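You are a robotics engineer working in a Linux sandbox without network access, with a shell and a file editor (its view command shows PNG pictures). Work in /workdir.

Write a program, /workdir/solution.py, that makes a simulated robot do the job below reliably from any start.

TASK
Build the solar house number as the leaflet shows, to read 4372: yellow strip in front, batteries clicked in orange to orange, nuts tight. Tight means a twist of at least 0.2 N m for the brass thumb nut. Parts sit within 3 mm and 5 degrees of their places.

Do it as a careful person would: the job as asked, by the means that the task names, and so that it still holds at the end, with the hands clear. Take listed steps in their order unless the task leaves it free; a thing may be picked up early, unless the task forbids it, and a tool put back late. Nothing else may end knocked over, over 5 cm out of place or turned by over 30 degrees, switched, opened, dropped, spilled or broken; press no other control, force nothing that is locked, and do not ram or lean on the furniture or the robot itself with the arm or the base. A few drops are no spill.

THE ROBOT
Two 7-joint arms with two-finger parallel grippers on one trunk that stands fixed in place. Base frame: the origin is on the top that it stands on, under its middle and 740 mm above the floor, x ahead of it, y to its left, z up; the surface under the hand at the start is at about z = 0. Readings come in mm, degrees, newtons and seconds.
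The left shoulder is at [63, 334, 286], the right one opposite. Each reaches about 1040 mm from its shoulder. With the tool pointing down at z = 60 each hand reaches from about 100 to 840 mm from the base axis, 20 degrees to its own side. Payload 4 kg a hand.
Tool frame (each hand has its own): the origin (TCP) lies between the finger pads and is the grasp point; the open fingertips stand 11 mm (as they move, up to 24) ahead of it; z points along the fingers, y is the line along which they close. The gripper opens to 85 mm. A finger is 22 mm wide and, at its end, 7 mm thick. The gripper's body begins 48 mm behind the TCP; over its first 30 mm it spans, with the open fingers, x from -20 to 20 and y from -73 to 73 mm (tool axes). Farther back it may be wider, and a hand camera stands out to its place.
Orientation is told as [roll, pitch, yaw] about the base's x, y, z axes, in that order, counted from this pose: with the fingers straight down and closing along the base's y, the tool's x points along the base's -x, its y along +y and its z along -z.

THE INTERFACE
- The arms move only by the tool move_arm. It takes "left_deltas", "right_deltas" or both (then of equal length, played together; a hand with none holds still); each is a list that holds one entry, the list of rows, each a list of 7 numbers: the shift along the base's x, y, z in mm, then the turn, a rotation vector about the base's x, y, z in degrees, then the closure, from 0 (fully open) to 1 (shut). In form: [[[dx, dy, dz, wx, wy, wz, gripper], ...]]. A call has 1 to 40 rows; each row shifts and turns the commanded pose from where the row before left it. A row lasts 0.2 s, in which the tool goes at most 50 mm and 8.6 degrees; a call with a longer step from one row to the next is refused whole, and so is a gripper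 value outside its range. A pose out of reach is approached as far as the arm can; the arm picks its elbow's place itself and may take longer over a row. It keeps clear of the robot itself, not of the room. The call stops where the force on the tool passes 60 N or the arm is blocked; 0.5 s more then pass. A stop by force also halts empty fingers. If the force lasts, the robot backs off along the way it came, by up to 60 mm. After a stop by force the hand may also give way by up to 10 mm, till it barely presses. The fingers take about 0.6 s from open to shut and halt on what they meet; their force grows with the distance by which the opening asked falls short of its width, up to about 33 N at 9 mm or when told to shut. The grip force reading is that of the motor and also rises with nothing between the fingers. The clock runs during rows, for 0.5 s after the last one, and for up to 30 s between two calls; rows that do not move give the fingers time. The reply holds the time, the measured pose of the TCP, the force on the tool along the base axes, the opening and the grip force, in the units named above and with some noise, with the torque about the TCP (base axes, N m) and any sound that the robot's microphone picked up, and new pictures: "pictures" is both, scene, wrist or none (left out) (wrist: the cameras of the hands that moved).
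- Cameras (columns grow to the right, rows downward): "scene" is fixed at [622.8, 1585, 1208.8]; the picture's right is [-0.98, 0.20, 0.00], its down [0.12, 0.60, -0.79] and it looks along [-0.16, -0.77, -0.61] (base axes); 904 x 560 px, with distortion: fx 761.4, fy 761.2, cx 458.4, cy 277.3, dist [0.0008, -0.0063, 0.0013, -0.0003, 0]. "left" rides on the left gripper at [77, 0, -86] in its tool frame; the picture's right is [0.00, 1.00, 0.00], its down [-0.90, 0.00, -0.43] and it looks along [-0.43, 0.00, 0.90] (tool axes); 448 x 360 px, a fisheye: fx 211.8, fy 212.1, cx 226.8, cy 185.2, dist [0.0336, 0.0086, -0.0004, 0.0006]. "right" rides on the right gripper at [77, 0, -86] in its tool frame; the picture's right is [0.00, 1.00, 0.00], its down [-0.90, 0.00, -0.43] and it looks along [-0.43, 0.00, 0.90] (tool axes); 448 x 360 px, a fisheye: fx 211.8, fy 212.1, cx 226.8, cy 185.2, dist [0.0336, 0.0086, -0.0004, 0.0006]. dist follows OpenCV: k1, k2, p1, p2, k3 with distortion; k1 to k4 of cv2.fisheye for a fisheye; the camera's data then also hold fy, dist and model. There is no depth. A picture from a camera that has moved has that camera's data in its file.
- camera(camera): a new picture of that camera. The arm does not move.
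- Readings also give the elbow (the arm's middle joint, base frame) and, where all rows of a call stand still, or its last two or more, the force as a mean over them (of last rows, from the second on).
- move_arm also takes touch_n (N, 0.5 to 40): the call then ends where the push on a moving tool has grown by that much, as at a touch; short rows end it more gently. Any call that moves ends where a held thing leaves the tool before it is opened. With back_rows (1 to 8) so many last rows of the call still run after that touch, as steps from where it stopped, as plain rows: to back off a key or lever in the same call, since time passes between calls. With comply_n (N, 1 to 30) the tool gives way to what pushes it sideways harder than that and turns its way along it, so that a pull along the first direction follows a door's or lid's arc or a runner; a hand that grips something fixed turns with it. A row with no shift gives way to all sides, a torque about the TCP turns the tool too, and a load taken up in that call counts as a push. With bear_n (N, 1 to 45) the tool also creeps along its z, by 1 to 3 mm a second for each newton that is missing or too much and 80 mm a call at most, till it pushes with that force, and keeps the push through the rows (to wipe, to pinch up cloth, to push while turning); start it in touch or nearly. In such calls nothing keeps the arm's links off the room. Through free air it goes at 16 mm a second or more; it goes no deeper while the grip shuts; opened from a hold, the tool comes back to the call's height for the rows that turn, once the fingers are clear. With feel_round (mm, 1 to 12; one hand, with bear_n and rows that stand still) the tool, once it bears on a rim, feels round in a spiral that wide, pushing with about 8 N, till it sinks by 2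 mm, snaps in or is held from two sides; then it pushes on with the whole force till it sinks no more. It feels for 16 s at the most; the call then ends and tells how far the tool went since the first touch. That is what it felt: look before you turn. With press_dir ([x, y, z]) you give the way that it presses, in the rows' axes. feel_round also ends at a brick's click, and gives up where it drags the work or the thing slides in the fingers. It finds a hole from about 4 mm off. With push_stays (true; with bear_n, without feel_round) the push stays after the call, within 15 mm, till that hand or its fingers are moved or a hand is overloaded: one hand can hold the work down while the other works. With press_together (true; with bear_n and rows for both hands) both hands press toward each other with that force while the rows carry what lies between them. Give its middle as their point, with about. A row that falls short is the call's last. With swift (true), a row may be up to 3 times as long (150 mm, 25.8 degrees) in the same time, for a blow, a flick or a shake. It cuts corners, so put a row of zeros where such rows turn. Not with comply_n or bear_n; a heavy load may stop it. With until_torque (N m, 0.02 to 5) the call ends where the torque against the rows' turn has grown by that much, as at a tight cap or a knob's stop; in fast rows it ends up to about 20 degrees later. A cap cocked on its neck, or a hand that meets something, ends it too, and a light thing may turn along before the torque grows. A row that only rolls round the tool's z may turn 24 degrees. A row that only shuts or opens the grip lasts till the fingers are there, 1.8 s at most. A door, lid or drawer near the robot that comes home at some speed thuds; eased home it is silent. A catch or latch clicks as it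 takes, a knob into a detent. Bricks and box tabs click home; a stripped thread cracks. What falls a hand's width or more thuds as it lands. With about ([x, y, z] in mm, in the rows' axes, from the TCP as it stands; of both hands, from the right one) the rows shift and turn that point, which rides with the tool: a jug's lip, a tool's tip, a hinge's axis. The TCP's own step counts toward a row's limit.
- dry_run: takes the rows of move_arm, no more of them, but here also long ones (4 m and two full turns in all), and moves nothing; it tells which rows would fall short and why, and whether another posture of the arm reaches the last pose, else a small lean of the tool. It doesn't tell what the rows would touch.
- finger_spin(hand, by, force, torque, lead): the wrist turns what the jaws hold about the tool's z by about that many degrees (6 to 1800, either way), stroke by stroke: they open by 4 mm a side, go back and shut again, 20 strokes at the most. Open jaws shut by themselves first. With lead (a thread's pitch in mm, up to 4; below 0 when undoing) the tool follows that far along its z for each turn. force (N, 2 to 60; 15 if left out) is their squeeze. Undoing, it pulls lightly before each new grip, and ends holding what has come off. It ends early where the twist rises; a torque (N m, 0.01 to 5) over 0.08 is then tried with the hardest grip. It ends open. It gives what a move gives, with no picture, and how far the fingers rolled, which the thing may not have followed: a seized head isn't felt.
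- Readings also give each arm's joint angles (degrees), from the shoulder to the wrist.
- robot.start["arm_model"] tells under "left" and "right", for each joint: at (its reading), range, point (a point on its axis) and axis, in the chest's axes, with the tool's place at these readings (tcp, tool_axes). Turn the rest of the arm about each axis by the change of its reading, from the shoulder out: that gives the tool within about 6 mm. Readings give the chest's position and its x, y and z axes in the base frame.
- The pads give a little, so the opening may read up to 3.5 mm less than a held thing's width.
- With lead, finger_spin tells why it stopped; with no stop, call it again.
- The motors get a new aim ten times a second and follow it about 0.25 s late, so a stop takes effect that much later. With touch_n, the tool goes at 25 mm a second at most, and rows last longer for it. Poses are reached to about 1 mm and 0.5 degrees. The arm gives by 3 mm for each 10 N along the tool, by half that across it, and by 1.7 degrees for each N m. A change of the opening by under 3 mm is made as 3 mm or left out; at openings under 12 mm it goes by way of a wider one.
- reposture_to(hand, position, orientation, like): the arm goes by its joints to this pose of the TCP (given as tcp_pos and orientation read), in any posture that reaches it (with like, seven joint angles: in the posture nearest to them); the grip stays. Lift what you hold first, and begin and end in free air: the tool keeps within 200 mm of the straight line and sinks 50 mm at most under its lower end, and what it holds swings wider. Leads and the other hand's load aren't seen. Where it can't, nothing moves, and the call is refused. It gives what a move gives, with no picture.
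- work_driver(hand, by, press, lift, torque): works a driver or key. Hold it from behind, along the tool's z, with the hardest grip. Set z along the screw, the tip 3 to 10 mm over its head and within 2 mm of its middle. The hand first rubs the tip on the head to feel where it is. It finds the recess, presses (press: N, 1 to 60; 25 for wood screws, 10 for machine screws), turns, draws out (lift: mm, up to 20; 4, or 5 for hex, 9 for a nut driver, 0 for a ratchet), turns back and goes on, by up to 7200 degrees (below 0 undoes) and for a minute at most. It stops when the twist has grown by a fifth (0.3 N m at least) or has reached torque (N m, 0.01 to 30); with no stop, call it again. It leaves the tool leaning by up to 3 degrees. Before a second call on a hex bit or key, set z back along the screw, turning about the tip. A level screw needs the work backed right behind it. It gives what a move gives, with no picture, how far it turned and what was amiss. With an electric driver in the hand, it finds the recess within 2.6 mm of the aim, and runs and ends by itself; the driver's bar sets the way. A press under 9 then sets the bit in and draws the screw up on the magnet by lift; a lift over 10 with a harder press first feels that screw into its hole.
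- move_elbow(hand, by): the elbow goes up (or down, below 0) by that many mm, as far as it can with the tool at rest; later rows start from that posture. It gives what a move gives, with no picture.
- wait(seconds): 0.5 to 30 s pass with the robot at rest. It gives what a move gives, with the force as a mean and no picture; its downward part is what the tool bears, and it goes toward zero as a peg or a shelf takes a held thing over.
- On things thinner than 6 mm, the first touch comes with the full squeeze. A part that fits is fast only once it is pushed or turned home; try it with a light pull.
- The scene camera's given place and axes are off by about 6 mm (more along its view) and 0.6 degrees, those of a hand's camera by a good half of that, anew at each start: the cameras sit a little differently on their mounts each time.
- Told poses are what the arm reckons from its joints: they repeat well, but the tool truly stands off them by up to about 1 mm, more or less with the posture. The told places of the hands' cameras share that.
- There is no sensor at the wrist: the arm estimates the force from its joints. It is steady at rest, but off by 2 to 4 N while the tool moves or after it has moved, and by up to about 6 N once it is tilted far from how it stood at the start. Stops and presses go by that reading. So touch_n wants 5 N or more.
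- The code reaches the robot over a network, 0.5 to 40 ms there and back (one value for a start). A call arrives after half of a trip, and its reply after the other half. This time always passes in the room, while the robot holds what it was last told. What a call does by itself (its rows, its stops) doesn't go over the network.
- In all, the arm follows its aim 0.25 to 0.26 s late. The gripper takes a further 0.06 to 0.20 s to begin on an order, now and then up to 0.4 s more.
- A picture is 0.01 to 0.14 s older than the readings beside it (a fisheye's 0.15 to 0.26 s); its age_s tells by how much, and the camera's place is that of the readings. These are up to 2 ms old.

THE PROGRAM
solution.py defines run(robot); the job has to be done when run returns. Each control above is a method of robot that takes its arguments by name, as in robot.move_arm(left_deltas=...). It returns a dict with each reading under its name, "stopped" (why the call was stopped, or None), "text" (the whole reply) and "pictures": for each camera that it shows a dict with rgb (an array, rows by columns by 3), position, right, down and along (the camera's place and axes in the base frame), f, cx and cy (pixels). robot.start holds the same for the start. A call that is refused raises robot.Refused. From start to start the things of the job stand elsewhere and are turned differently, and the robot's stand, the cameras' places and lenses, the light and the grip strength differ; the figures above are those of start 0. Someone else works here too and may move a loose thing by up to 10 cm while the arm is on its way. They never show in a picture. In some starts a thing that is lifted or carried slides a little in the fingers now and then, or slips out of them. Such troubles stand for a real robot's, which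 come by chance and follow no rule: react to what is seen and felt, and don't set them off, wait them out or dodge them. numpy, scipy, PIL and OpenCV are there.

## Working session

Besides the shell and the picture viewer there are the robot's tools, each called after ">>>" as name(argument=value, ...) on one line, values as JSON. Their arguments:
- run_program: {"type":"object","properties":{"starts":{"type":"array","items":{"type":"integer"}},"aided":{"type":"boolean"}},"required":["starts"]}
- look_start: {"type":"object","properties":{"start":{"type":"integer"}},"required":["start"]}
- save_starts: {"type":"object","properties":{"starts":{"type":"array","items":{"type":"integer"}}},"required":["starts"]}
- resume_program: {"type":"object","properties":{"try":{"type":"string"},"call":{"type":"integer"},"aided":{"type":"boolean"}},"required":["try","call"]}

Start 0 reads:
time_s: 0.0
left_tcp_pos: [450.8, 436.0, 355.4]
left_orientation: [0.0, 0.0, 0.0]
left_ft_force: [0.1, -0.1, -0.2]
left_ft_torque: [0.01, 0.0, -0.01]
left_grip_width: 85.2
left_grasp_force: 0.0
left_joint angles: [35.0, 22.5, 74.8, 84.8, -21.7, 89.0, -140.9]
left_elbow: [202.0, 243.1, 672.1]
right_tcp_pos: [376.0, -3.4, 282.3]
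right_orientation: [0.0, 0.0, 0.0]
right_ft_force: [0.1, 0.0, -0.1]
right_ft_torque: [0.0, 0.01, 0.0]
right_grip_width: 85.2
right_grasp_force: 0.1
right_joint angles: [45.5, 21.2, -0.3, 84.7, 0.1, 74.1, 134.1]
right_elbow: [170.0, -224.9, 678.1]
chest position: [0.1, 0.0, 285.7]
chest axes: [[1.0, -0.0002, 0.0], [0.0002, 1.0, 0.0], [0.0, 0.0, 1.0]]
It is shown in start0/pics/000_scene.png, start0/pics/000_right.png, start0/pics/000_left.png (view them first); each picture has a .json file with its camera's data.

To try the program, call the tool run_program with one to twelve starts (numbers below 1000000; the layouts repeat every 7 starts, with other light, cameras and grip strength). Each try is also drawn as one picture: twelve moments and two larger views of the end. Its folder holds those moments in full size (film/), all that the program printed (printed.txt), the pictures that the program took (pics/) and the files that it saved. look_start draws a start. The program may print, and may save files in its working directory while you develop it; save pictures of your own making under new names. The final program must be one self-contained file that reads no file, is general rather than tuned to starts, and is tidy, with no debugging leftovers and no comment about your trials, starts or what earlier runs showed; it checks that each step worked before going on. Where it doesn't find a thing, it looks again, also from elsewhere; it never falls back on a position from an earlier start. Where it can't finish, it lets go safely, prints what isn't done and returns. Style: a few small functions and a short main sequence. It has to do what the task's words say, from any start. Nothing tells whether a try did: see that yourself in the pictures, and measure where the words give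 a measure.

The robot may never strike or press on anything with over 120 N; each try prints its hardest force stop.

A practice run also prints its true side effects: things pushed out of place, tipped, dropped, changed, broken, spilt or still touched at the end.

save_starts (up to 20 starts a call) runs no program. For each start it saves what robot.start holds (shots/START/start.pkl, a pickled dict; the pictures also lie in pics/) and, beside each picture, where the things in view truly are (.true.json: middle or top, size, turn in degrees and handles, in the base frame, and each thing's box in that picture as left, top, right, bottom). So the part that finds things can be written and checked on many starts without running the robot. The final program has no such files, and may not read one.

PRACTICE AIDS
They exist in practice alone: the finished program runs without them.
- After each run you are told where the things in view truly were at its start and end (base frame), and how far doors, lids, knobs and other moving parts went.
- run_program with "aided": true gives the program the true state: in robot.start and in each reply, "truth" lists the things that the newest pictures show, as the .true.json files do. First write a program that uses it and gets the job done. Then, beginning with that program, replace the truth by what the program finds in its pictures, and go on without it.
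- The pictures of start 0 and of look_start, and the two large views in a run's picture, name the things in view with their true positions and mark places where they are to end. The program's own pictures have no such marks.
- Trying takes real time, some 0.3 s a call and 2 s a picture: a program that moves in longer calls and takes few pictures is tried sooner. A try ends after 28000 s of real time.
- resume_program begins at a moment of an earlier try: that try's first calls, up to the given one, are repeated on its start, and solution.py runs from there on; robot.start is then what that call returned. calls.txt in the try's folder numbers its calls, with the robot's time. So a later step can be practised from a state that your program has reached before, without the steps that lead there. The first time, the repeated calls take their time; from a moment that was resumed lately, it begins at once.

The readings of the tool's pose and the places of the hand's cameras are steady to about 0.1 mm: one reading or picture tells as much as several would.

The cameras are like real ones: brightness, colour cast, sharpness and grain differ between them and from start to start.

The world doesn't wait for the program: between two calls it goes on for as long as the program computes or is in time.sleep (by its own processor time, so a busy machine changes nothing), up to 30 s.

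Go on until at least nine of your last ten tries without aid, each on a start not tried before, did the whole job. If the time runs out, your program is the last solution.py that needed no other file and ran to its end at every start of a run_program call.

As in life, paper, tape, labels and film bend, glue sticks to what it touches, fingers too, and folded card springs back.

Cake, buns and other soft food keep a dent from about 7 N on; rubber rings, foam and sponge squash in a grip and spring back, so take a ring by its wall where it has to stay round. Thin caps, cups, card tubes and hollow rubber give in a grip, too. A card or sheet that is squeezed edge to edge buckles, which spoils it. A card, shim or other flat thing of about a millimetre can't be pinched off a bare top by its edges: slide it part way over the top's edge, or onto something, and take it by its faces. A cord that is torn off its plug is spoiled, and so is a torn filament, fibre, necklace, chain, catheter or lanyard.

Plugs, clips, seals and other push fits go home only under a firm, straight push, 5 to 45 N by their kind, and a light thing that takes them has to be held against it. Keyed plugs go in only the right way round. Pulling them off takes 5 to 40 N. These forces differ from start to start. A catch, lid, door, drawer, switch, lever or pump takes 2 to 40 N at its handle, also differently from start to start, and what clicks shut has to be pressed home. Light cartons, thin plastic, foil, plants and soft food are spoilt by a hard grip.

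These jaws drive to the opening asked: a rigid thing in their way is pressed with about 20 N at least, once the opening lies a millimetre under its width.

```bash
cd /workdir; ls -laR . | head -50; cat start0/pics/*.json; nproc; free -g; python3 -c "import cv2, numpy, scipy; print(cv2.__version__, numpy.__version__, scipy.__version__)"
```

```text
.:
total 16
drwxr-xr-x  4 agent agent 4096 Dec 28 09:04 .
drwxr-xr-x 22 root  root  4096 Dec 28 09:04 ..
drwxr-xr-x  2 agent agent 4096 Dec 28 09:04 pics
drwxr-xr-x  3 agent agent 4096 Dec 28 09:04 start0

./pics:
total 8
drwxr-xr-x 2 agent agent 4096 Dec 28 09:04 .
drwxr-xr-x 4 agent agent 4096 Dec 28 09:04 ..

./start0:
total 12
drwxr-xr-x 3 agent agent 4096 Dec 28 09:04 .
drwxr-xr-x 4 agent agent 4096 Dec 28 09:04 ..
drwxr-xr-x 2 agent agent 4096 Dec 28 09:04 pics

./start0/pics:
total 1116
drwxr-xr-x 2 agent agent   4096 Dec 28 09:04 .
drwxr-xr-x 3 agent agent   4096 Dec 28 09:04 ..
-rw-r--r-- 1 agent agent    268 Jan  1  1970 000_left.json
-rw-r--r-- 1 agent agent 243547 Jan  1  1970 000_left.png
-rw-r--r-- 1 agent agent    269 Jan  1  1970 000_right.json
-rw-r--r-- 1 agent agent 261620 Jan  1  1970 000_right.png
-rw-r--r-- 1 agent agent    274 Jan  1  1970 000_scene.json
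-rw-r--r-- 1 agent agent 614082 Jan  1  1970 000_scene.png
{"position": [373.8, 436.1, 441.6], "right": [-0.0001, 1.0, 0.0002], "down": [0.9031, -0.0001, 0.4293], "along": [0.4293, 0.0002, -0.9031], "f": 211.8, "cx": 226.8, "cy": 185.2, "fy": 212.1, "dist": [0.0336, 0.0086, -0.0004, 0.0006], "model": "fisheye", "age_s": 0.25}{"position": [300.2, -2.6, 368.4], "right": [0.0004, 1.0, -0.0001], "down": [0.9037, -0.0002, 0.4283], "along": [0.4283, -0.0003, -0.9037], "f": 211.8, "cx": 226.8, "cy": 185.2, "fy": 212.1, "dist": [0.0336, 0.0086, -0.0004, 0.0006], "model": "fisheye", "age_s": 0.202}{"position": [622.8, 1585.0, 1208.8], "right": [-0.9791, 0.2033, 0.0], "down": [0.1244, 0.599, -0.791], "along": [-0.1609, -0.7745, -0.6118], "f": 761.4, "cx": 458.4, "cy": 277.3, "fy": 761.2, "dist": [0.0008, -0.0063, 0.0013, -0.0003, 0], "model": "radial", "age_s": 0.097}2
               total        used        free      shared  buff/cache   available
Mem:               3           0           3           0           0           3
Swap:              0           0           0
4.12.0 2.3.5 1.16.1
```

View /workdir/start0/pics/000_scene.png

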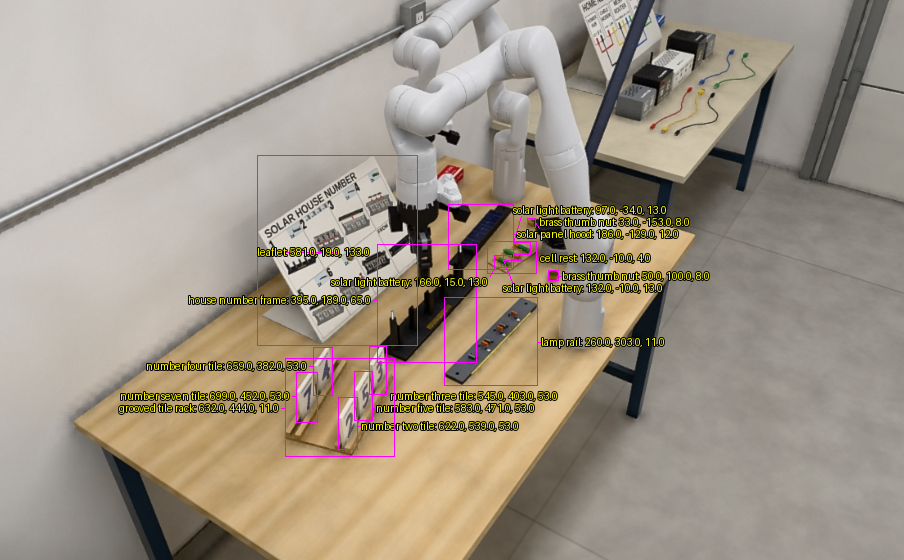

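View /workdir/start0/pics/000_right.png

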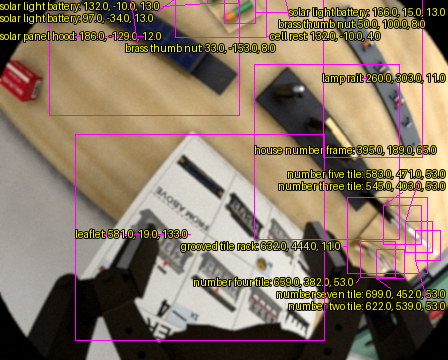

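View /workdir/start0/pics/000_left.png

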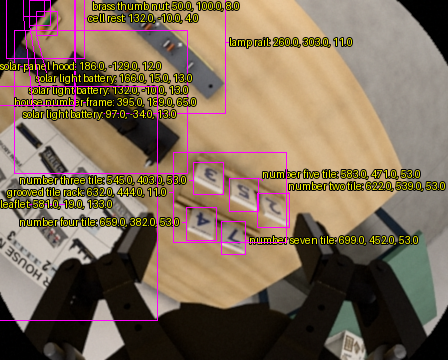

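>>> save_starts(starts=[0,1,2,3,4,5,6,7,8,9,10,11,12,13,14,15,16,17,18,19])

```text
shots/0: start.pkl, pics/000_scene.true.json, pics/000_right.true.json, pics/000_left.true.json
shots/1: start.pkl, pics/000_scene.true.json, pics/000_right.true.json, pics/000_left.true.json
shots/2: start.pkl, pics/000_scene.true.json, pics/000_right.true.json, pics/000_left.true.json
shots/3: start.pkl, pics/000_scene.true.json, pics/000_right.true.json, pics/000_left.true.json
shots/4: start.pkl, pics/000_scene.true.json, pics/000_right.true.json, pics/000_left.true.json
shots/5: start.pkl, pics/000_scene.true.json, pics/000_right.true.json, pics/000_left.true.json
shots/6: start.pkl, pics/000_scene.true.json, pics/000_right.true.json, pics/000_left.true.json
shots/7: start.pkl, pics/000_scene.true.json, pics/000_right.true.json, pics/000_left.true.json
shots/8: start.pkl, pics/000_scene.true.json, pics/000_right.true.json, pics/000_left.true.json
shots/9: start.pkl, pics/000_scene.true.json, pics/000_right.true.json, pics/000_left.true.json
shots/10: start.pkl, pics/000_scene.true.json, pics/000_right.true.json, pics/000_left.true.json
shots/11: start.pkl, pics/000_scene.true.json, pics/000_right.true.json, pics/000_left.true.json
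shots/12: start.pkl, pics/000_scene.true.json, pics/000_right.true.json, pics/000_left.true.json
shots/13: start.pkl, pics/000_scene.true.json, pics/000_right.true.json, pics/000_left.true.json
shots/14: start.pkl, pics/000_scene.true.json, pics/000_right.true.json, pics/000_left.true.json
shots/15: start.pkl, pics/000_scene.true.json, pics/000_right.true.json, pics/000_left.true.json
shots/16: start.pkl, pics/000_scene.true.json, pics/000_right.true.json, pics/000_left.true.json
shots/17: start.pkl, pics/000_scene.true.json, pics/000_right.true.json, pics/000_left.true.json
shots/18: start.pkl, pics/000_scene.true.json, pics/000_right.true.json, pics/000_left.true.json
shots/19: start.pkl, pics/000_scene.true.json, pics/000_right.true.json, pics/000_left.true.json
```

```bash
cd /workdir; ls -R shots/0; cat shots/0/pics/000_scene.true.json; echo; python3 -c "
import pickle
d=pickle.load(open('shots/0/start.pkl','rb'))
for k,v in d.items():
    if k=='pictures':
        for c,p in v.items(): print(c,{a:(b if a!='rgb' else b.shape) for a,b in p.items()})
    else: print(k,repr(v))
"
```

```text
shots/0:
pics
start.pkl

shots/0/pics:
000_left.json
000_left.png
000_left.true.json
000_right.json
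000_right.png
000_right.true.json
000_scene.json
000_scene.png
000_scene.true.json
{"time_s": 0.0, "things": [{"name": "house number frame", "centre": [395.0, 189.0, 65.0], "size": [330.0, 80.0, 129.0], "yaw": -132.0, "tilt": 0, "foot_top_z": [0.0, 129.0], "box": [377, 244, 476, 362]}, {"name": "number four tile", "centre": [659.0, 382.0, 53.0], "size": [60.0, 9.0, 90.0], "yaw": -119.0, "tilt": 0, "foot_top_z": [8.0, 98.0], "box": [313, 347, 332, 395]}, {"name": "number three tile", "centre": [545.0, 403.0, 53.0], "size": [60.0, 9.0, 90.0], "yaw": -119.0, "tilt": 0, "foot_top_z": [8.0, 98.0], "box": [369, 346, 386, 394]}, {"name": "number seven tile", "centre": [699.0, 452.0, 53.0], "size": [60.0, 9.0, 90.0], "yaw": -119.0, "tilt": 0, "foot_top_z": [8.0, 98.0], "box": [296, 372, 317, 422]}, {"name": "number two tile", "centre": [622.0, 539.0, 53.0], "size": [60.0, 9.0, 90.0], "yaw": -119.0, "tilt": 0, "foot_top_z": [8.0, 98.0], "box": [338, 397, 357, 449]}, {"name": "lamp rail", "centre": [260.0, 303.0, 11.0], "size": [330.0, 50.0, 22.0], "yaw": -137.0, "tilt": 0, "foot_top_z": [0.0, 22.0], "box": [444, 297, 537, 385]}, {"name": "solar panel hood", "centre": [186.0, -129.0, 12.0], "size": [330.0, 48.0, 24.0], "yaw": -129.0, "tilt": 0, "foot_top_z": [0.0, 24.0], "box": [448, 204, 513, 269]}, {"name": "solar light battery", "centre": [166.0, 15.0, 13.0], "size": [50.0, 14.0, 14.0], "yaw": -55.0, "tilt": 0, "foot_top_z": [6.0, 20.0], "box": [494, 255, 511, 267]}, {"name": "solar light battery", "centre": [132.0, -10.0, 13.0], "size": [50.0, 14.0, 14.0], "yaw": 125.0, "tilt": 0, "foot_top_z": [6.0, 20.0], "box": [503, 249, 521, 260]}, {"name": "solar light battery", "centre": [97.0, -34.0, 13.0], "size": [50.0, 14.0, 14.0], "yaw": -55.0, "tilt": 0, "foot_top_z": [6.0, 20.0],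 "box": [513, 242, 530, 254]}, {"name": "brass thumb nut", "centre": [50.0, 100.0, 8.0], "size": [26.0, 26.0, 16.0], "yaw": -116.0, "tilt": 0, "foot_top_z": [0.0, 16.0], "box": [548, 270, 558, 280]}, {"name": "brass thumb nut", "centre": [33.0, -153.0, 8.0], "size": [26.0, 26.0, 16.0], "yaw": -134.0, "tilt": 0, "foot_top_z": [0.0, 16.0], "box": [527, 218, 535, 227]}, {"name": "leaflet", "centre": [581.0, 19.0, 133.0], "size": [420.0, 193.0, 265.0], "yaw": -134.0, "tilt": 0, "foot_top_z": [0.0, 265.0], "box": [257, 155, 417, 345]}, {"name": "number five tile", "centre": [583.0, 471.0, 53.0], "size": [60.0, 9.0, 90.0], "yaw": -119.0, "tilt": 0, "foot_top_z": [8.0, 98.0], "box": [354, 371, 372, 420]}, {"name": "cell rest", "centre": [132.0, -10.0, 4.0], "size": [130.0, 68.0, 8.0], "yaw": -145.0, "tilt": 0, "foot_top_z": [0.0, 9.0], "box": [487, 241, 536, 273]}, {"name": "grooved tile rack", "centre": [632.0, 444.0, 11.0], "size": [230.0, 150.0, 22.0], "yaw": -119.0, "tilt": 0, "foot_top_z": [0.0, 22.0], "box": [285, 358, 394, 456]}]}
stopped None
text 'time_s: 0.0\nleft_tcp_pos: [450.8, 436.0, 355.4]\nleft_orientation: [0.0, 0.0, 0.0]\nleft_ft_force: [0.1, -0.1, -0.2]\nleft_ft_torque: [0.01, 0.0, -0.01]\nleft_grip_width: 85.2\nleft_grasp_force: 0.0\nleft_joint angles: [35.0, 22.5, 74.8, 84.8, -21.7, 89.0, -140.9]\nleft_elbow: [202.0, 243.1, 672.1]\nright_tcp_pos: [376.0, -3.4, 282.3]\nright_orientation: [0.0, 0.0, 0.0]\nright_ft_force: [0.1, 0.0, -0.1]\nright_ft_torque: [0.0, 0.01, 0.0]\nright_grip_width: 85.2\nright_grasp_force: 0.1\nright_joint angles: [45.5, 21.2, -0.3, 84.7, 0.1, 74.1, 134.1]\nright_elbow: [170.0, -224.9, 678.1]\nchest position: [0.1, 0.0, 285.7]\nchest axes: [[1.0, -0.0002, 0.0], [0.0002, 1.0, 0.0], [0.0, 0.0, 1.0]]'
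time_s 0.0
left_tcp_pos [450.8, 436.0, 355.4]
left_orientation [0.0, 0.0, 0.0]
left_ft_force [0.1, -0.1, -0.2]
left_ft_torque [0.01, 0.0, -0.01]
left_grip_width 85.2
left_grasp_force 0.0
left_joint angles [35.0, 22.5, 74.8, 84.8, -21.7, 89.0, -140.9]
left_elbow [202.0, 243.1, 672.1]
right_tcp_pos [376.0, -3.4, 282.3]
right_orientation [0.0, 0.0, 0.0]
right_ft_force [0.1, 0.0, -0.1]
right_ft_torque [0.0, 0.01, 0.0]
right_grip_width 85.2
right_grasp_force 0.1
right_joint angles [45.5, 21.2, -0.3, 84.7, 0.1, 74.1, 134.1]
right_elbow [170.0, -224.9, 678.1]
chest position [0.1, 0.0, 285.7]
chest axes [[1.0, -0.0002, 0.0], [0.0002, 1.0, 0.0], [0.0, 0.0, 1.0]]
scene {'position': array([ 622.8, 1585. , 1208.8]), 'right': array([-0.9791,  0.2033,  0.    ]), 'down': array([ 0.1244,  0.599 , -0.791 ]), 'along': array([-0.1609, -0.7745, -0.6118]), 'f': 761.4, 'cx': 458.4, 'cy': 277.3, 'fy': 761.2, 'dist': array([ 0.0008, -0.0063,  0.0013, -0.0003,  0.    ]), 'model': 'radial', 'age_s': 0.097, 'rgb': (560, 904, 3)}
right {'position': array([300.2,  -2.6, 368.4]), 'right': array([ 4.e-04,  1.e+00, -1.e-04]), 'down': array([ 9.037e-01, -2.000e-04,  4.283e-01]), 'along': array([ 4.283e-01, -3.000e-04, -9.037e-01]), 'f': 211.8, 'cx': 226.8, 'cy': 185.2, 'fy': 212.1, 'dist': array([ 0.0336,  0.0086, -0.0004,  0.0006]), 'model': 'fisheye', 'age_s': 0.202, 'rgb': (360, 448, 3)}
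left {'position': array([373.8, 436.1, 441.6]), 'right': array([-1.e-04,  1.e+00,  2.e-04]), 'down': array([ 9.031e-01, -1.000e-04,  4.293e-01]), 'along': array([ 4.293e-01,  2.000e-04, -9.031e-01]), 'f': 211.8, 'cx': 226.8, 'cy': 185.2, 'fy': 212.1, 'dist': array([ 0.0336,  0.0086, -0.0004,  0.0006]), 'model': 'fisheye', 'age_s': 0.25, 'rgb': (360, 448, 3)}
arm_model {'left': {'at': [34.97, 22.47, 74.82, 84.83, -21.66, 89.01, -140.94], 'range': [[-175.0, 175.0], [-126.0, 126.0], [-175.0, 175.0], [2.0, 145.0], [-175.0, 175.0], [-117.0, 117.0], [-175.0, 175.0]], 'point': [[60.0, 330.0, -128.3], [63.1, 334.4, 0.0], [132.6, 293.5, 194.4], [202.2, 242.8, 386.5], [367.8, 369.5, 380.7], [450.1, 436.1, 379.0], [450.4, 436.0, 211.5]], 'axis': [[0.0, 0.0, -1.0], [0.5731, 0.8195, 0.0], [0.3132, -0.219, 0.9241], [-0.5808, 0.7257, 0.3689], [0.7765, 0.6299, -0.0165], [-0.63, 0.7766, -0.0002], [0.0008, 0.0004, -1.0]], 'slides': [False, False, False, False, False, False, False], 'tcp': [450.5, 436.1, 69.5], 'tool_axes': [[-1.0, 0.0002, -0.0008], [0.0002, 1.0, 0.0004], [0.0008, 0.0004, -1.0]]}, 'right': {'at': [45.55, 21.22, -0.31, 84.68, 0.1, 74.1, 134.12], 'range': [[-175.0, 175.0], [-126.0, 126.0], [-175.0, 175.0], [2.0, 145.0], [-175.0, 175.0], [-117.0, 117.0], [-175.0, 175.0]], 'point': [[60.0, -330.0, -128.3], [63.8, -333.8, 0.0], [121.7, -283.9, 196.2], [170.5, -225.1, 392.3], [305.5, -76.8, 335.2], [376.3, -3.5, 306.2], [376.1, -3.4, 138.7]], 'axis': [[0.0, 0.0, 1.0], [-0.7138, 0.7003, 0.0], [-0.2535, -0.2584, -0.9322], [-0.7173, 0.6968, 0.0019], [-0.6697, -0.6902, 0.274], [-0.7177, 0.6964, 0.0002], [0.0002, -0.0001, 1.0]], 'slides': [False, False, False, False, False, False, False], 'tcp': [376.1, -3.4, -3.3], 'tool_axes': [[-1.0, 0.0003, 0.0002], [0.0003, 1.0, 0.0001], [-0.0002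, 0.0001, -1.0]]}}
```

```bash
cd /workdir; mkdir -p v; python3 -c "
import cv2,numpy as np
ims=[cv2.imread(f'shots/{i}/pics/000_scene.png') for i in range(8)]
print([i.shape for i in ims])
cv2.imwrite('v/a.png',np.vstack([np.hstack(ims[0:2]),np.hstack(ims[2:4])]))
cv2.imwrite('v/b.png',np.vstack([np.hstack(ims[4:6]),np.hstack(ims[6:8])]))
"
```

```text
[(560, 904, 3), (560, 904, 3), (560, 904, 3), (560, 904, 3), (560, 904, 3), (560, 904, 3), (560, 904, 3), (560, 904, 3)]
```

View /workdir/v/a.png

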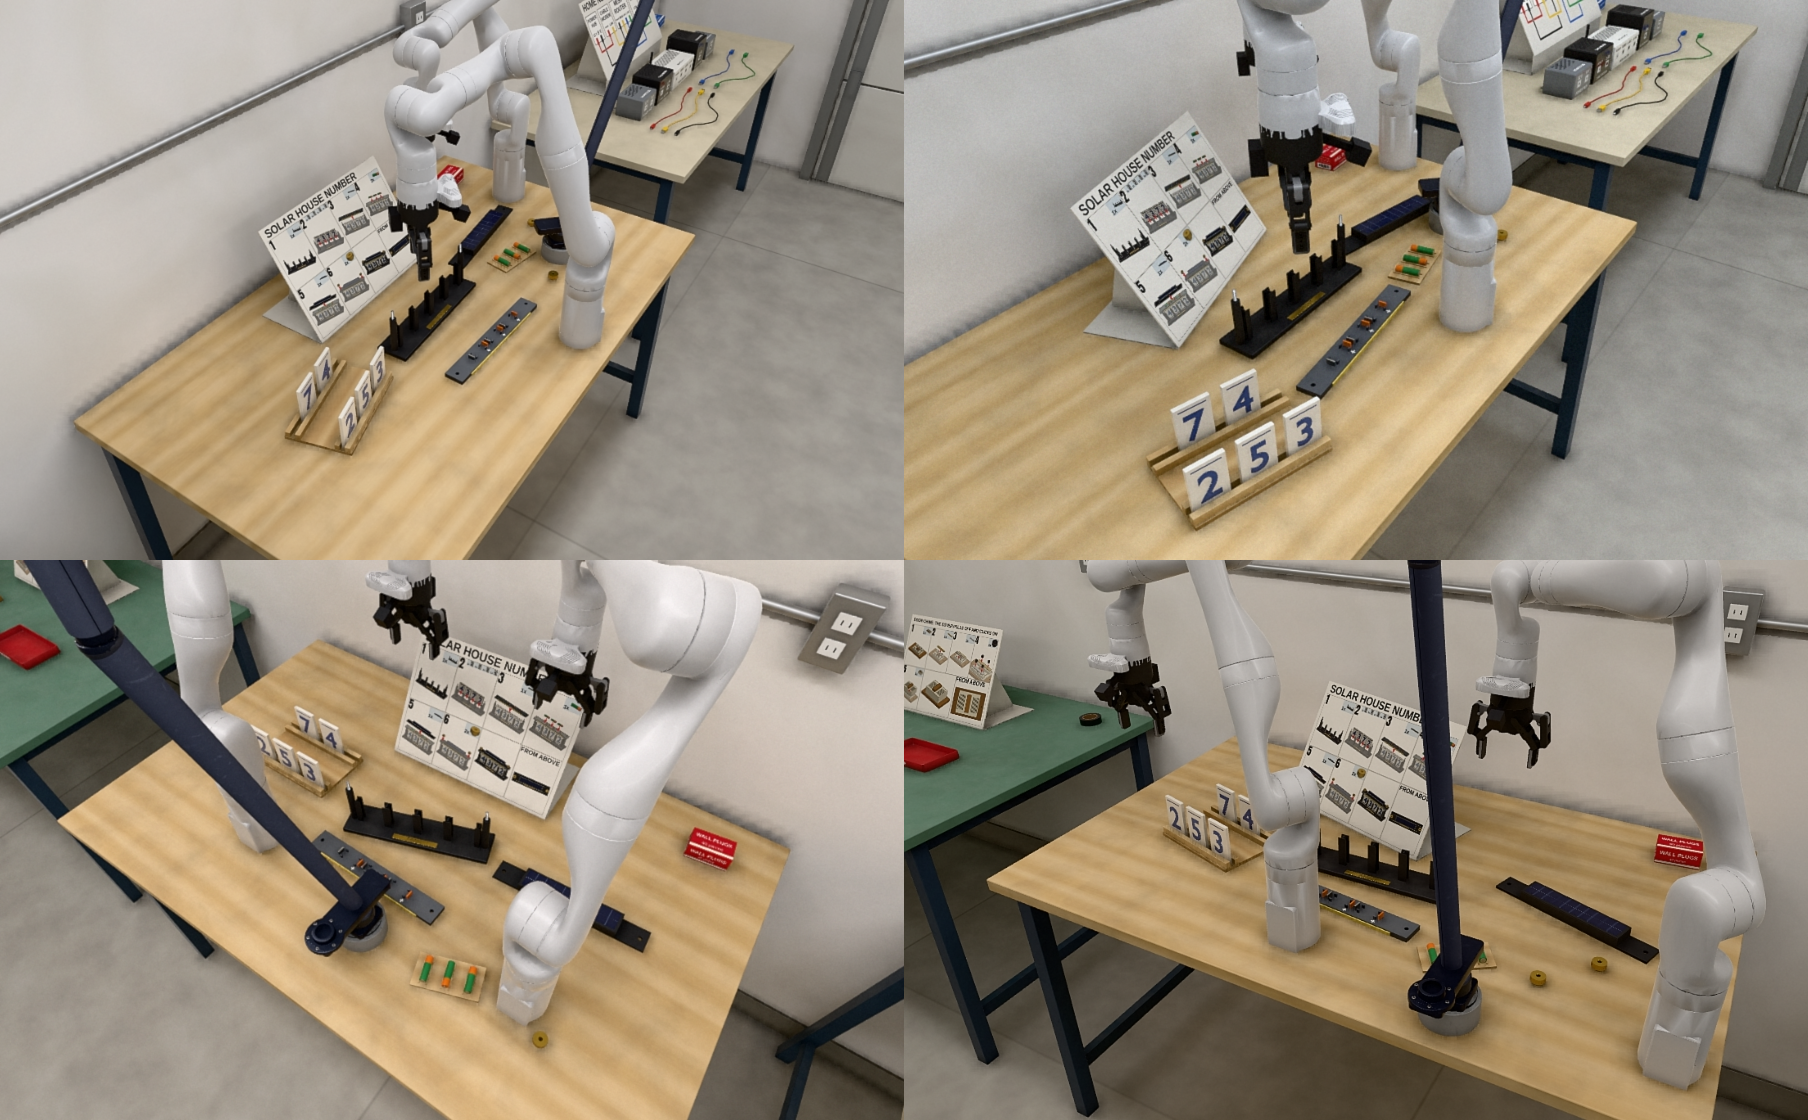

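View /workdir/v/b.png

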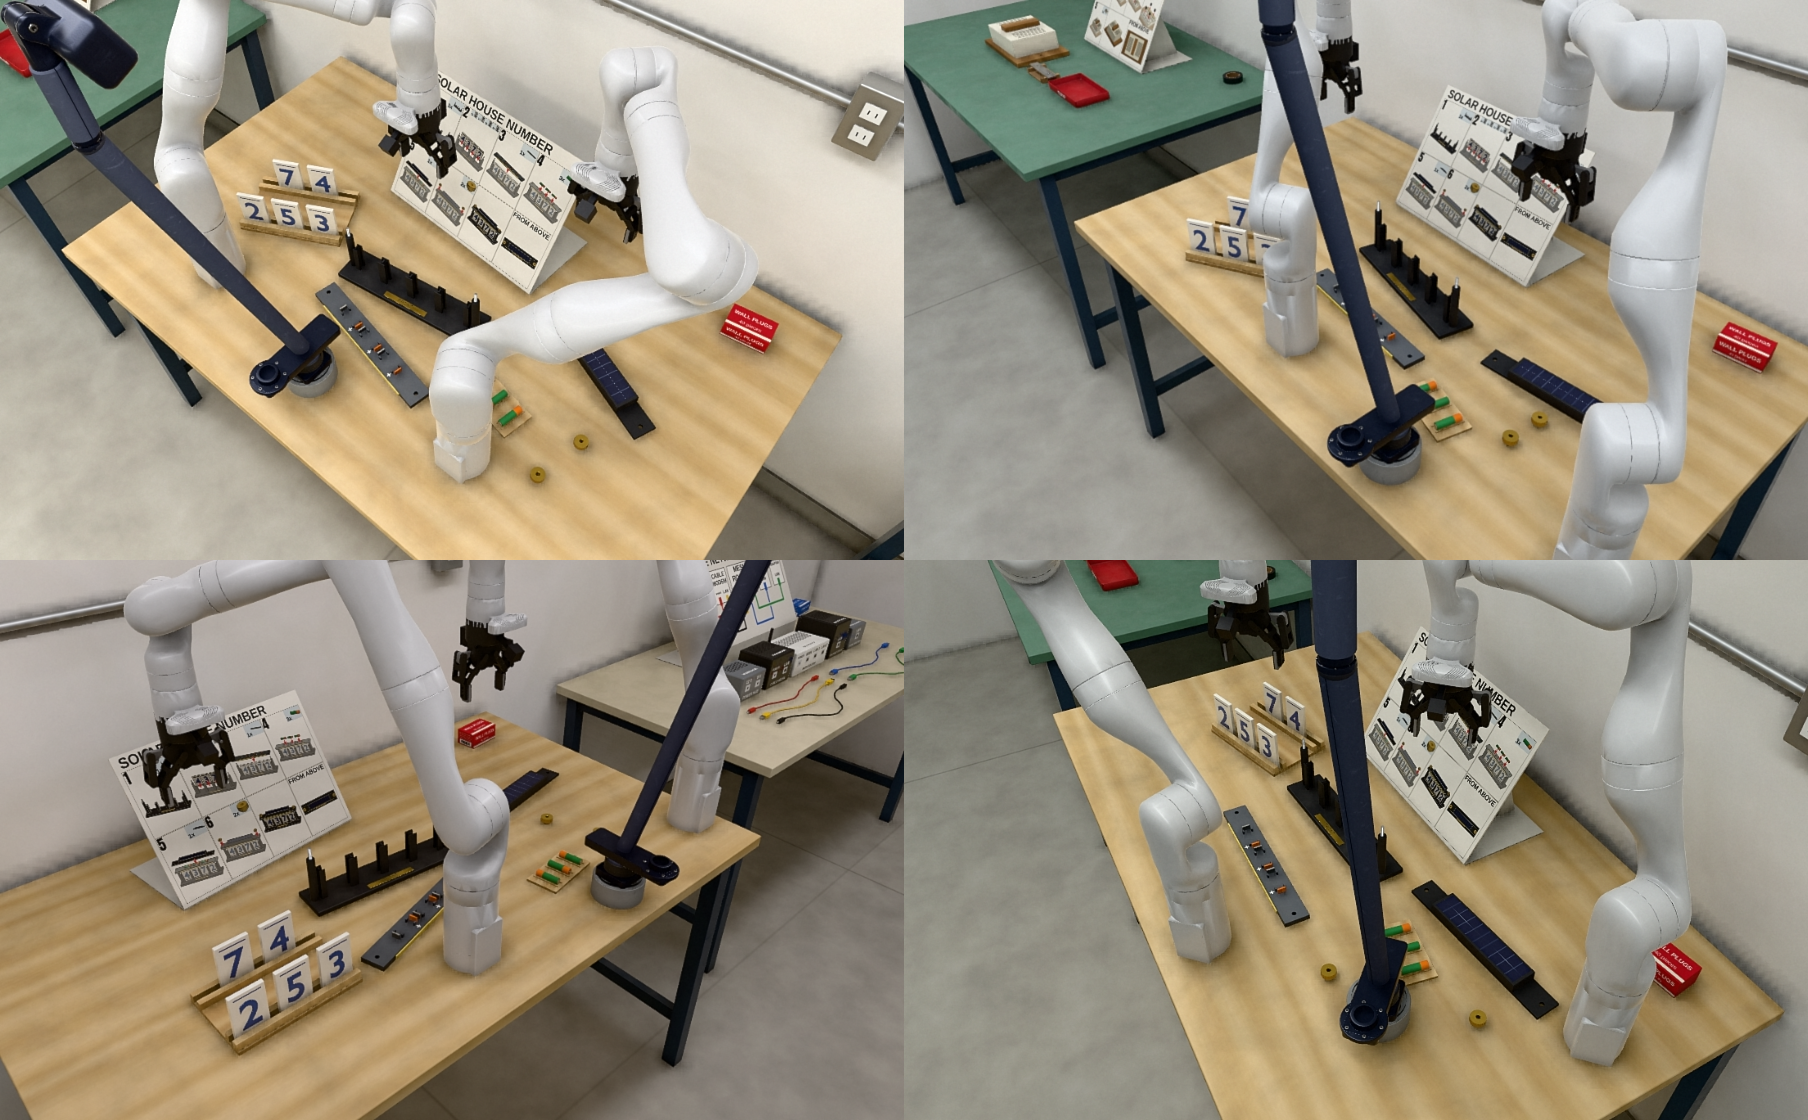

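```bash
cd /workdir; python3 -c "
import json,pickle,numpy as np
for i in range(15):
    d=pickle.load(open(f'shots/{i}/start.pkl','rb'))
    t={}
    print('---',i,d['left_tcp_pos'],d['right_tcp_pos'],d['pictures']['scene']['position'],d['chest position'], d['left_orientation'], d['right_orientation'])
    if i<8:
      for x in json.load(open(f'shots/{i}/pics/000_scene.true.json'))['things']:
        print('   ',x['name'],x['centre'],x['size'],x['yaw'])
"
```

```text
--- 0 [450.8, 436.0, 355.4] [376.0, -3.4, 282.3] [ 622.8 1585.  1208.8] [0.1, 0.0, 285.7] [0.0, 0.0, 0.0] [0.0, 0.0, 0.0]
    house number frame [395.0, 189.0, 65.0] [330.0, 80.0, 129.0] -132.0
    number four tile [659.0, 382.0, 53.0] [60.0, 9.0, 90.0] -119.0
    number three tile [545.0, 403.0, 53.0] [60.0, 9.0, 90.0] -119.0
    number seven tile [699.0, 452.0, 53.0] [60.0, 9.0, 90.0] -119.0
    number two tile [622.0, 539.0, 53.0] [60.0, 9.0, 90.0] -119.0
    lamp rail [260.0, 303.0, 11.0] [330.0, 50.0, 22.0] -137.0
    solar panel hood [186.0, -129.0, 12.0] [330.0, 48.0, 24.0] -129.0
    solar light battery [166.0, 15.0, 13.0] [50.0, 14.0, 14.0] -55.0
    solar light battery [132.0, -10.0, 13.0] [50.0, 14.0, 14.0] 125.0
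    solar light battery [97.0, -34.0, 13.0] [50.0, 14.0, 14.0] -55.0
    brass thumb nut [50.0, 100.0, 8.0] [26.0, 26.0, 16.0] -116.0
    brass thumb nut [33.0, -153.0, 8.0] [26.0, 26.0, 16.0] -134.0
    leaflet [581.0, 19.0, 133.0] [420.0, 193.0, 265.0] -134.0
    number five tile [583.0, 471.0, 53.0] [60.0, 9.0, 90.0] -119.0
    cell rest [132.0, -10.0, 4.0] [130.0, 68.0, 8.0] -145.0
    grooved tile rack [632.0, 444.0, 11.0] [230.0, 150.0, 22.0] -119.0
--- 1 [365.8, 555.7, 357.7] [376.7, 18.3, 296.7] [ 403.5 1414.7  859.1] [0.1, 0.1, 285.9] [0.0, 0.0, -0.2] [0.1, -0.1, -0.1]
    house number frame [365.0, 244.0, 65.0] [330.0, 80.0, 129.0] -134.0
    number four tile [468.0, 540.0, 53.0] [60.0, 9.0, 90.0] -150.0
    number three tile [381.0, 617.0, 53.0] [60.0, 9.0, 90.0] -150.0
    number seven tile [538.0, 580.0, 53.0] [60.0, 9.0, 90.0] -150.0
    number two tile [516.0, 695.0, 53.0] [60.0, 9.0, 90.0] -150.0
    lamp rail [262.0, 361.0, 11.0] [330.0, 50.0, 22.0] -128.0
    solar panel hood [126.0, -31.0, 12.0] [330.0, 48.0, 24.0] -144.0
    solar light battery [135.0, 179.0, 13.0] [50.0, 14.0, 14.0] -33.0
    solar light battery [113.0, 144.0, 13.0] [50.0, 14.0, 14.0] 147.0
    solar light battery [90.0, 109.0, 13.0] [50.0, 14.0, 14.0] -33.0
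    brass thumb nut [1.0, 106.0, 8.0] [26.0, 26.0, 16.0] -107.0
    brass thumb nut [-91.0, 75.0, 8.0] [26.0, 26.0, 16.0] -109.0
    leaflet [579.0, 106.0, 133.0] [420.0, 193.0, 265.0] -114.0
    number five tile [448.0, 656.0, 53.0] [60.0, 9.0, 90.0] -150.0
    grooved tile rack [476.0, 608.0, 11.0] [230.0, 150.0, 22.0] -150.0
    cell rest [113.0, 144.0, 4.0] [130.0, 68.0, 8.0] -123.0
--- 2 [427.8, 168.6, 335.5] [432.8, -156.2, 320.1] [-314.5 -431.   982.3] [0.1, -0.0, 285.8] [0.0, 0.0, 0.0] [0.0, 0.0, 0.0]
    house number frame [250.0, 48.0, 65.0] [330.0, 80.0, 129.0] -72.0
    number four tile [337.0, 372.0, 53.0] [60.0, 9.0, 90.0] -91.0
    number three tile [226.0, 335.0, 53.0] [60.0, 9.0, 90.0] -91.0
    number seven tile [338.0, 452.0, 53.0] [60.0, 9.0, 90.0] -91.0
    number two tile [228.0, 491.0, 53.0] [60.0, 9.0, 90.0] -91.0
    lamp rail [108.0, 58.0, 11.0] [330.0, 50.0, 22.0] -92.0
    solar panel hood [278.0, -310.0, 12.0] [330.0, 48.0, 24.0] -87.0
    solar light battery [0.0, -156.0, 13.0] [50.0, 14.0, 14.0] 19.0
    solar light battery [14.0, -196.0, 13.0] [50.0, 14.0, 14.0] -161.0
    solar light battery [28.0, -235.0, 13.0] [50.0, 14.0, 14.0] 19.0
    brass thumb nut [124.0, -264.0, 8.0] [26.0, 26.0, 16.0] -116.0
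    brass thumb nut [6.0, -393.0, 8.0] [26.0, 26.0, 16.0] -109.0
    leaflet [531.0, 50.0, 133.0] [420.0, 193.0, 265.0] -88.0
    number five tile [227.0, 413.0, 53.0] [60.0, 9.0, 90.0] -91.0
    grooved tile rack [283.0, 413.0, 11.0] [230.0, 150.0, 22.0] -91.0
--- 3 [206.6, 781.6, 274.6] [371.8, 57.8, 291.7] [-865.8 -310.   868.2] [0.1, -0.1, 285.8] [0.0, 0.1, 0.0] [0.0, 0.1, -0.1]
    house number frame [301.0, 294.0, 65.0] [330.0, 80.0, 129.0] -89.0
    number four tile [314.0, 611.0, 53.0] [60.0, 9.0, 90.0] -105.0
    number three tile [198.0, 604.0, 53.0] [60.0, 9.0, 90.0] -105.0
    number seven tile [335.0, 688.0, 53.0] [60.0, 9.0, 90.0] -105.0
    number two tile [239.0, 754.0, 53.0] [60.0, 9.0, 90.0] -105.0
    lamp rail [176.0, 300.0, 11.0] [330.0, 50.0, 22.0] -97.0
    solar panel hood [349.0, -108.0, 12.0] [330.0, 48.0, 24.0] -108.0
    solar light battery [112.0, 78.0, 13.0] [50.0, 14.0, 14.0] 33.0
    solar light battery [135.0, 42.0, 13.0] [50.0, 14.0, 14.0] -147.0
    solar light battery [158.0, 7.0, 13.0] [50.0, 14.0, 14.0] 33.0
    brass thumb nut [140.0, -104.0, 8.0] [26.0, 26.0, 16.0] -104.0
    brass thumb nut [225.0, -186.0, 8.0] [26.0, 26.0, 16.0] -69.0
    number five tile [219.0, 679.0, 53.0] [60.0, 9.0, 90.0] -105.0
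    grooved tile rack [272.0, 664.0, 11.0] [230.0, 150.0, 22.0] -105.0
    cell rest [135.0, 42.0, 4.0] [130.0, 68.0, 8.0] -57.0
    leaflet [545.0, 413.0, 133.0] [420.0, 193.0, 265.0] -107.0
--- 4 [375.1, 27.2, 266.6] [427.1, -337.5, 310.6] [-364.6 -690.5 1288.9] [-0.0, -0.0, 285.8] [0.0, 0.0, 0.0] [0.0, -0.1, -0.1]
    house number frame [258.0, -32.0, 65.0] [330.0, 80.0, 129.0] -83.0
    number four tile [340.0, 306.0, 53.0] [60.0, 9.0, 90.0] -64.0
    number three tile [258.0, 224.0, 53.0] [60.0, 9.0, 90.0] -64.0
    number seven tile [304.0, 378.0, 53.0] [60.0, 9.0, 90.0] -64.0
    number two tile [189.0, 363.0, 53.0] [60.0, 9.0, 90.0] -64.0
    lamp rail [122.0, -38.0, 11.0] [330.0, 50.0, 22.0] -102.0
    solar panel hood [363.0, -407.0, 12.0] [330.0, 48.0, 24.0] -113.0
    solar light battery [185.0, -269.0, 13.0] [50.0, 14.0, 14.0] -12.0
    solar light battery [176.0, -310.0, 13.0] [50.0, 14.0, 14.0] 168.0
    solar light battery [168.0, -351.0, 13.0] [50.0, 14.0, 14.0] -12.0
    brass thumb nut [109.0, -456.0, 8.0] [26.0, 26.0, 16.0] -107.0
    brass thumb nut [208.0, -479.0, 8.0] [26.0, 26.0, 16.0] -67.0
    leaflet [526.0, -11.0, 133.0] [420.0, 193.0, 265.0] -95.0
    number five tile [224.0, 293.0, 53.0] [60.0, 9.0, 90.0] -64.0
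    cell rest [176.0, -310.0, 4.0] [130.0, 68.0, 8.0] -102.0
    grooved tile rack [273.0, 318.0, 11.0] [230.0, 150.0, 22.0] -64.0
--- 5 [414.4, 627.8, 279.8] [374.9, 33.6, 310.2] [-561.5 -567.   979.8] [-0.0, 0.1, 285.9] [0.0, 0.0, 0.0] [0.0, 0.0, -0.1]
    house number frame [340.0, 297.0, 65.0] [330.0, 80.0, 129.0] -103.0
    number four tile [224.0, 618.0, 53.0] [60.0, 9.0, 90.0] -61.0
    number three tile [147.0, 531.0, 53.0] [60.0, 9.0, 90.0] -61.0
    number seven tile [185.0, 687.0, 53.0] [60.0, 9.0, 90.0] -61.0
    number two tile [71.0, 667.0, 53.0] [60.0, 9.0, 90.0] -61.0
    lamp rail [200.0, 294.0, 11.0] [330.0, 50.0, 22.0] -96.0
    solar panel hood [314.0, -109.0, 12.0] [330.0, 48.0, 24.0] -85.0
    solar light battery [143.0, 68.0, 13.0] [50.0, 14.0, 14.0] -15.0
    solar light battery [132.0, 28.0, 13.0] [50.0, 14.0, 14.0] 165.0
    solar light battery [121.0, -13.0, 13.0] [50.0, 14.0, 14.0] -15.0
    brass thumb nut [174.0, -103.0, 8.0] [26.0, 26.0, 16.0] -109.0
    brass thumb nut [242.0, -108.0, 8.0] [26.0, 26.0, 16.0] -98.0
    grooved tile rack [157.0, 626.0, 11.0] [230.0, 150.0, 22.0] -61.0
    number five tile [109.0, 599.0, 53.0] [60.0, 9.0, 90.0] -61.0
    cell rest [132.0, 28.0, 4.0] [130.0, 68.0, 8.0] -105.0
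    leaflet [622.0, 347.0, 133.0] [420.0, 193.0, 265.0] -93.0
--- 6 [465.8, 590.9, 251.8] [376.0, 8.5, 301.0] [-652.5 1015.5  902.8] [0.1, -0.1, 285.8] [0.0, 0.0, 0.0] [0.0, 0.0, 0.0]
    house number frame [340.0, 304.0, 65.0] [330.0, 80.0, 129.0] -95.0
    number four tile [257.0, 584.0, 53.0] [60.0, 9.0, 90.0] -89.0
    number three tile [148.0, 544.0, 53.0] [60.0, 9.0, 90.0] -89.0
    number seven tile [255.0, 664.0, 53.0] [60.0, 9.0, 90.0] -89.0
    number two tile [144.0, 700.0, 53.0] [60.0, 9.0, 90.0] -89.0
    lamp rail [195.0, 316.0, 11.0] [330.0, 50.0, 22.0] -73.0
    solar panel hood [379.0, -105.0, 12.0] [330.0, 48.0, 24.0] -79.0
    solar light battery [113.0, 73.0, 13.0] [50.0, 14.0, 14.0] 9.0
    solar light battery [120.0, 32.0, 13.0] [50.0, 14.0, 14.0] -171.0
    solar light battery [126.0, -10.0, 13.0] [50.0, 14.0, 14.0] 9.0
    brass thumb nut [262.0, -87.0, 8.0] [26.0, 26.0, 16.0] -66.0
    brass thumb nut [150.0, -129.0, 8.0] [26.0, 26.0, 16.0] -104.0
    leaflet [619.0, 450.0, 133.0] [420.0, 193.0, 265.0] -82.0
    grooved tile rack [202.0, 623.0, 11.0] [230.0, 150.0, 22.0] -89.0
    number five tile [146.0, 622.0, 53.0] [60.0, 9.0, 90.0] -89.0
    cell rest [120.0, 32.0, 4.0] [130.0, 68.0, 8.0] -81.0
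--- 7 [414.4, 351.9, 349.8] [376.4, -0.9, 288.7] [-660.9 -165.9 1045.1] [-0.0, 0.0, 285.9] [0.0, -0.1, 0.0] [0.0, 0.0, 0.0]
    house number frame [395.0, 189.0, 65.0] [330.0, 80.0, 129.0] -132.0
    number four tile [659.0, 382.0, 53.0] [60.0, 9.0, 90.0] -119.0
    number three tile [545.0, 403.0, 53.0] [60.0, 9.0, 90.0] -119.0
    number seven tile [699.0, 452.0, 53.0] [60.0, 9.0, 90.0] -119.0
    number two tile [622.0, 539.0, 53.0] [60.0, 9.0, 90.0] -119.0
    lamp rail [260.0, 303.0, 11.0] [330.0, 50.0, 22.0] -137.0
    solar panel hood [186.0, -129.0, 12.0] [330.0, 48.0, 24.0] -129.0
    solar light battery [166.0, 15.0, 13.0] [50.0, 14.0, 14.0] -55.0
    solar light battery [132.0, -10.0, 13.0] [50.0, 14.0, 14.0] 125.0
    solar light battery [97.0, -34.0, 13.0] [50.0, 14.0, 14.0] -55.0
    brass thumb nut [50.0, 100.0, 8.0] [26.0, 26.0, 16.0] -116.0
    brass thumb nut [33.0, -153.0, 8.0] [26.0, 26.0, 16.0] -134.0
    leaflet [581.0, 19.0, 133.0] [420.0, 193.0, 265.0] -134.0
    number five tile [583.0, 471.0, 53.0] [60.0, 9.0, 90.0] -119.0
    cell rest [132.0, -10.0, 4.0] [130.0, 68.0, 8.0] -145.0
    grooved tile rack [632.0, 444.0, 11.0] [230.0, 150.0, 22.0] -119.0
--- 8 [396.8, 485.0, 341.2] [375.7, 20.0, 332.1] [-217.1 -302.3  810.1] [-0.0, -0.1, 285.8] [0.0, 0.1, -0.1] [0.0, 0.0, 0.0]
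--- 9 [426.9, 171.3, 259.4] [482.2, -250.8, 260.5] [-339.2 -837.6 1115.6] [0.0, 0.0, 285.8] [0.0, 0.0, 0.1] [0.0, -0.1, 0.0]
--- 10 [205.9, 781.0, 285.2] [452.7, 80.8, 289.9] [-830.9 -377.9  862.6] [-0.1, -0.0, 285.8] [0.0, 0.0, 0.0] [0.0, 0.0, 0.1]
--- 11 [542.1, 35.5, 296.1] [497.8, -363.0, 313.5] [ -50.4 -152.9 1148.4] [-0.1, -0.0, 285.7] [0.0, 0.0, 0.0] [0.0, -0.1, 0.1]
--- 12 [444.2, 497.7, 309.3] [374.9, 37.0, 351.2] [-425.7  917.8 1159.1] [-0.1, -0.0, 285.9] [0.0, 0.0, 0.0] [0.1, 0.0, 0.0]
--- 13 [466.9, 590.3, 288.2] [373.2, 50.9, 324.9] [-511.7  829.6 1183.9] [0.1, -0.1, 286.0] [0.0, 0.0, 0.2] [0.1, -0.1, 0.0]
--- 14 [482.9, 428.7, 335.6] [376.1, 3.2, 332.0] [ 482.8 1574.  1256.5] [0.1, 0.3, 285.7] [0.0, 0.0, 0.0] [0.0, 0.0, 0.0]
```

```bash
cd /workdir; python3 -c "
import cv2,numpy as np,json
out=[]
for i in range(20):
    for x in json.load(open(f'shots/{i}/pics/000_scene.true.json'))['things']:
        if x['name']=='leaflet': b=x['box'];print(i,b,(b[2]-b[0])*(b[3]-b[1]))
ims=[cv2.resize(cv2.imread(f'shots/{i}/pics/000_scene.png'),None,fx=.5,fy=.5,interpolation=cv2.INTER_AREA) for i in range(8,20)]
cv2.imwrite('v/a.png',np.vstack([np.hstack(ims[0:4]),np.hstack(ims[4:8]),np.hstack(ims[8:12])]))
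"
```

```text
0 [257, 155, 417, 345] 30400
1 [165, 111, 363, 350] 47322
2 [395, 70, 594, 260] 37810
3 [395, 121, 567, 302] 31132
4 [390, 70, 588, 295] 44550
5 [491, 85, 692, 288] 40803
6 [108, 130, 352, 351] 53924
7 [460, 66, 646, 305] 44454
8 [552, 105, 759, 324] 45333
9 [449, 88, 626, 268] 31860
10 [405, 103, 575, 284] 30770
11 [344, 11, 576, 212] 46632
12 [115, 64, 364, 300] 58764
13 [127, 102, 374, 341] 59033
14 [263, 159, 437, 333] 30276
15 [540, 144, 732, 339] 37440
16 [256, 169, 428, 333] 28208
18 [261, 137, 476, 376] 51385
19 [467, 145, 619, 305] 24320
```

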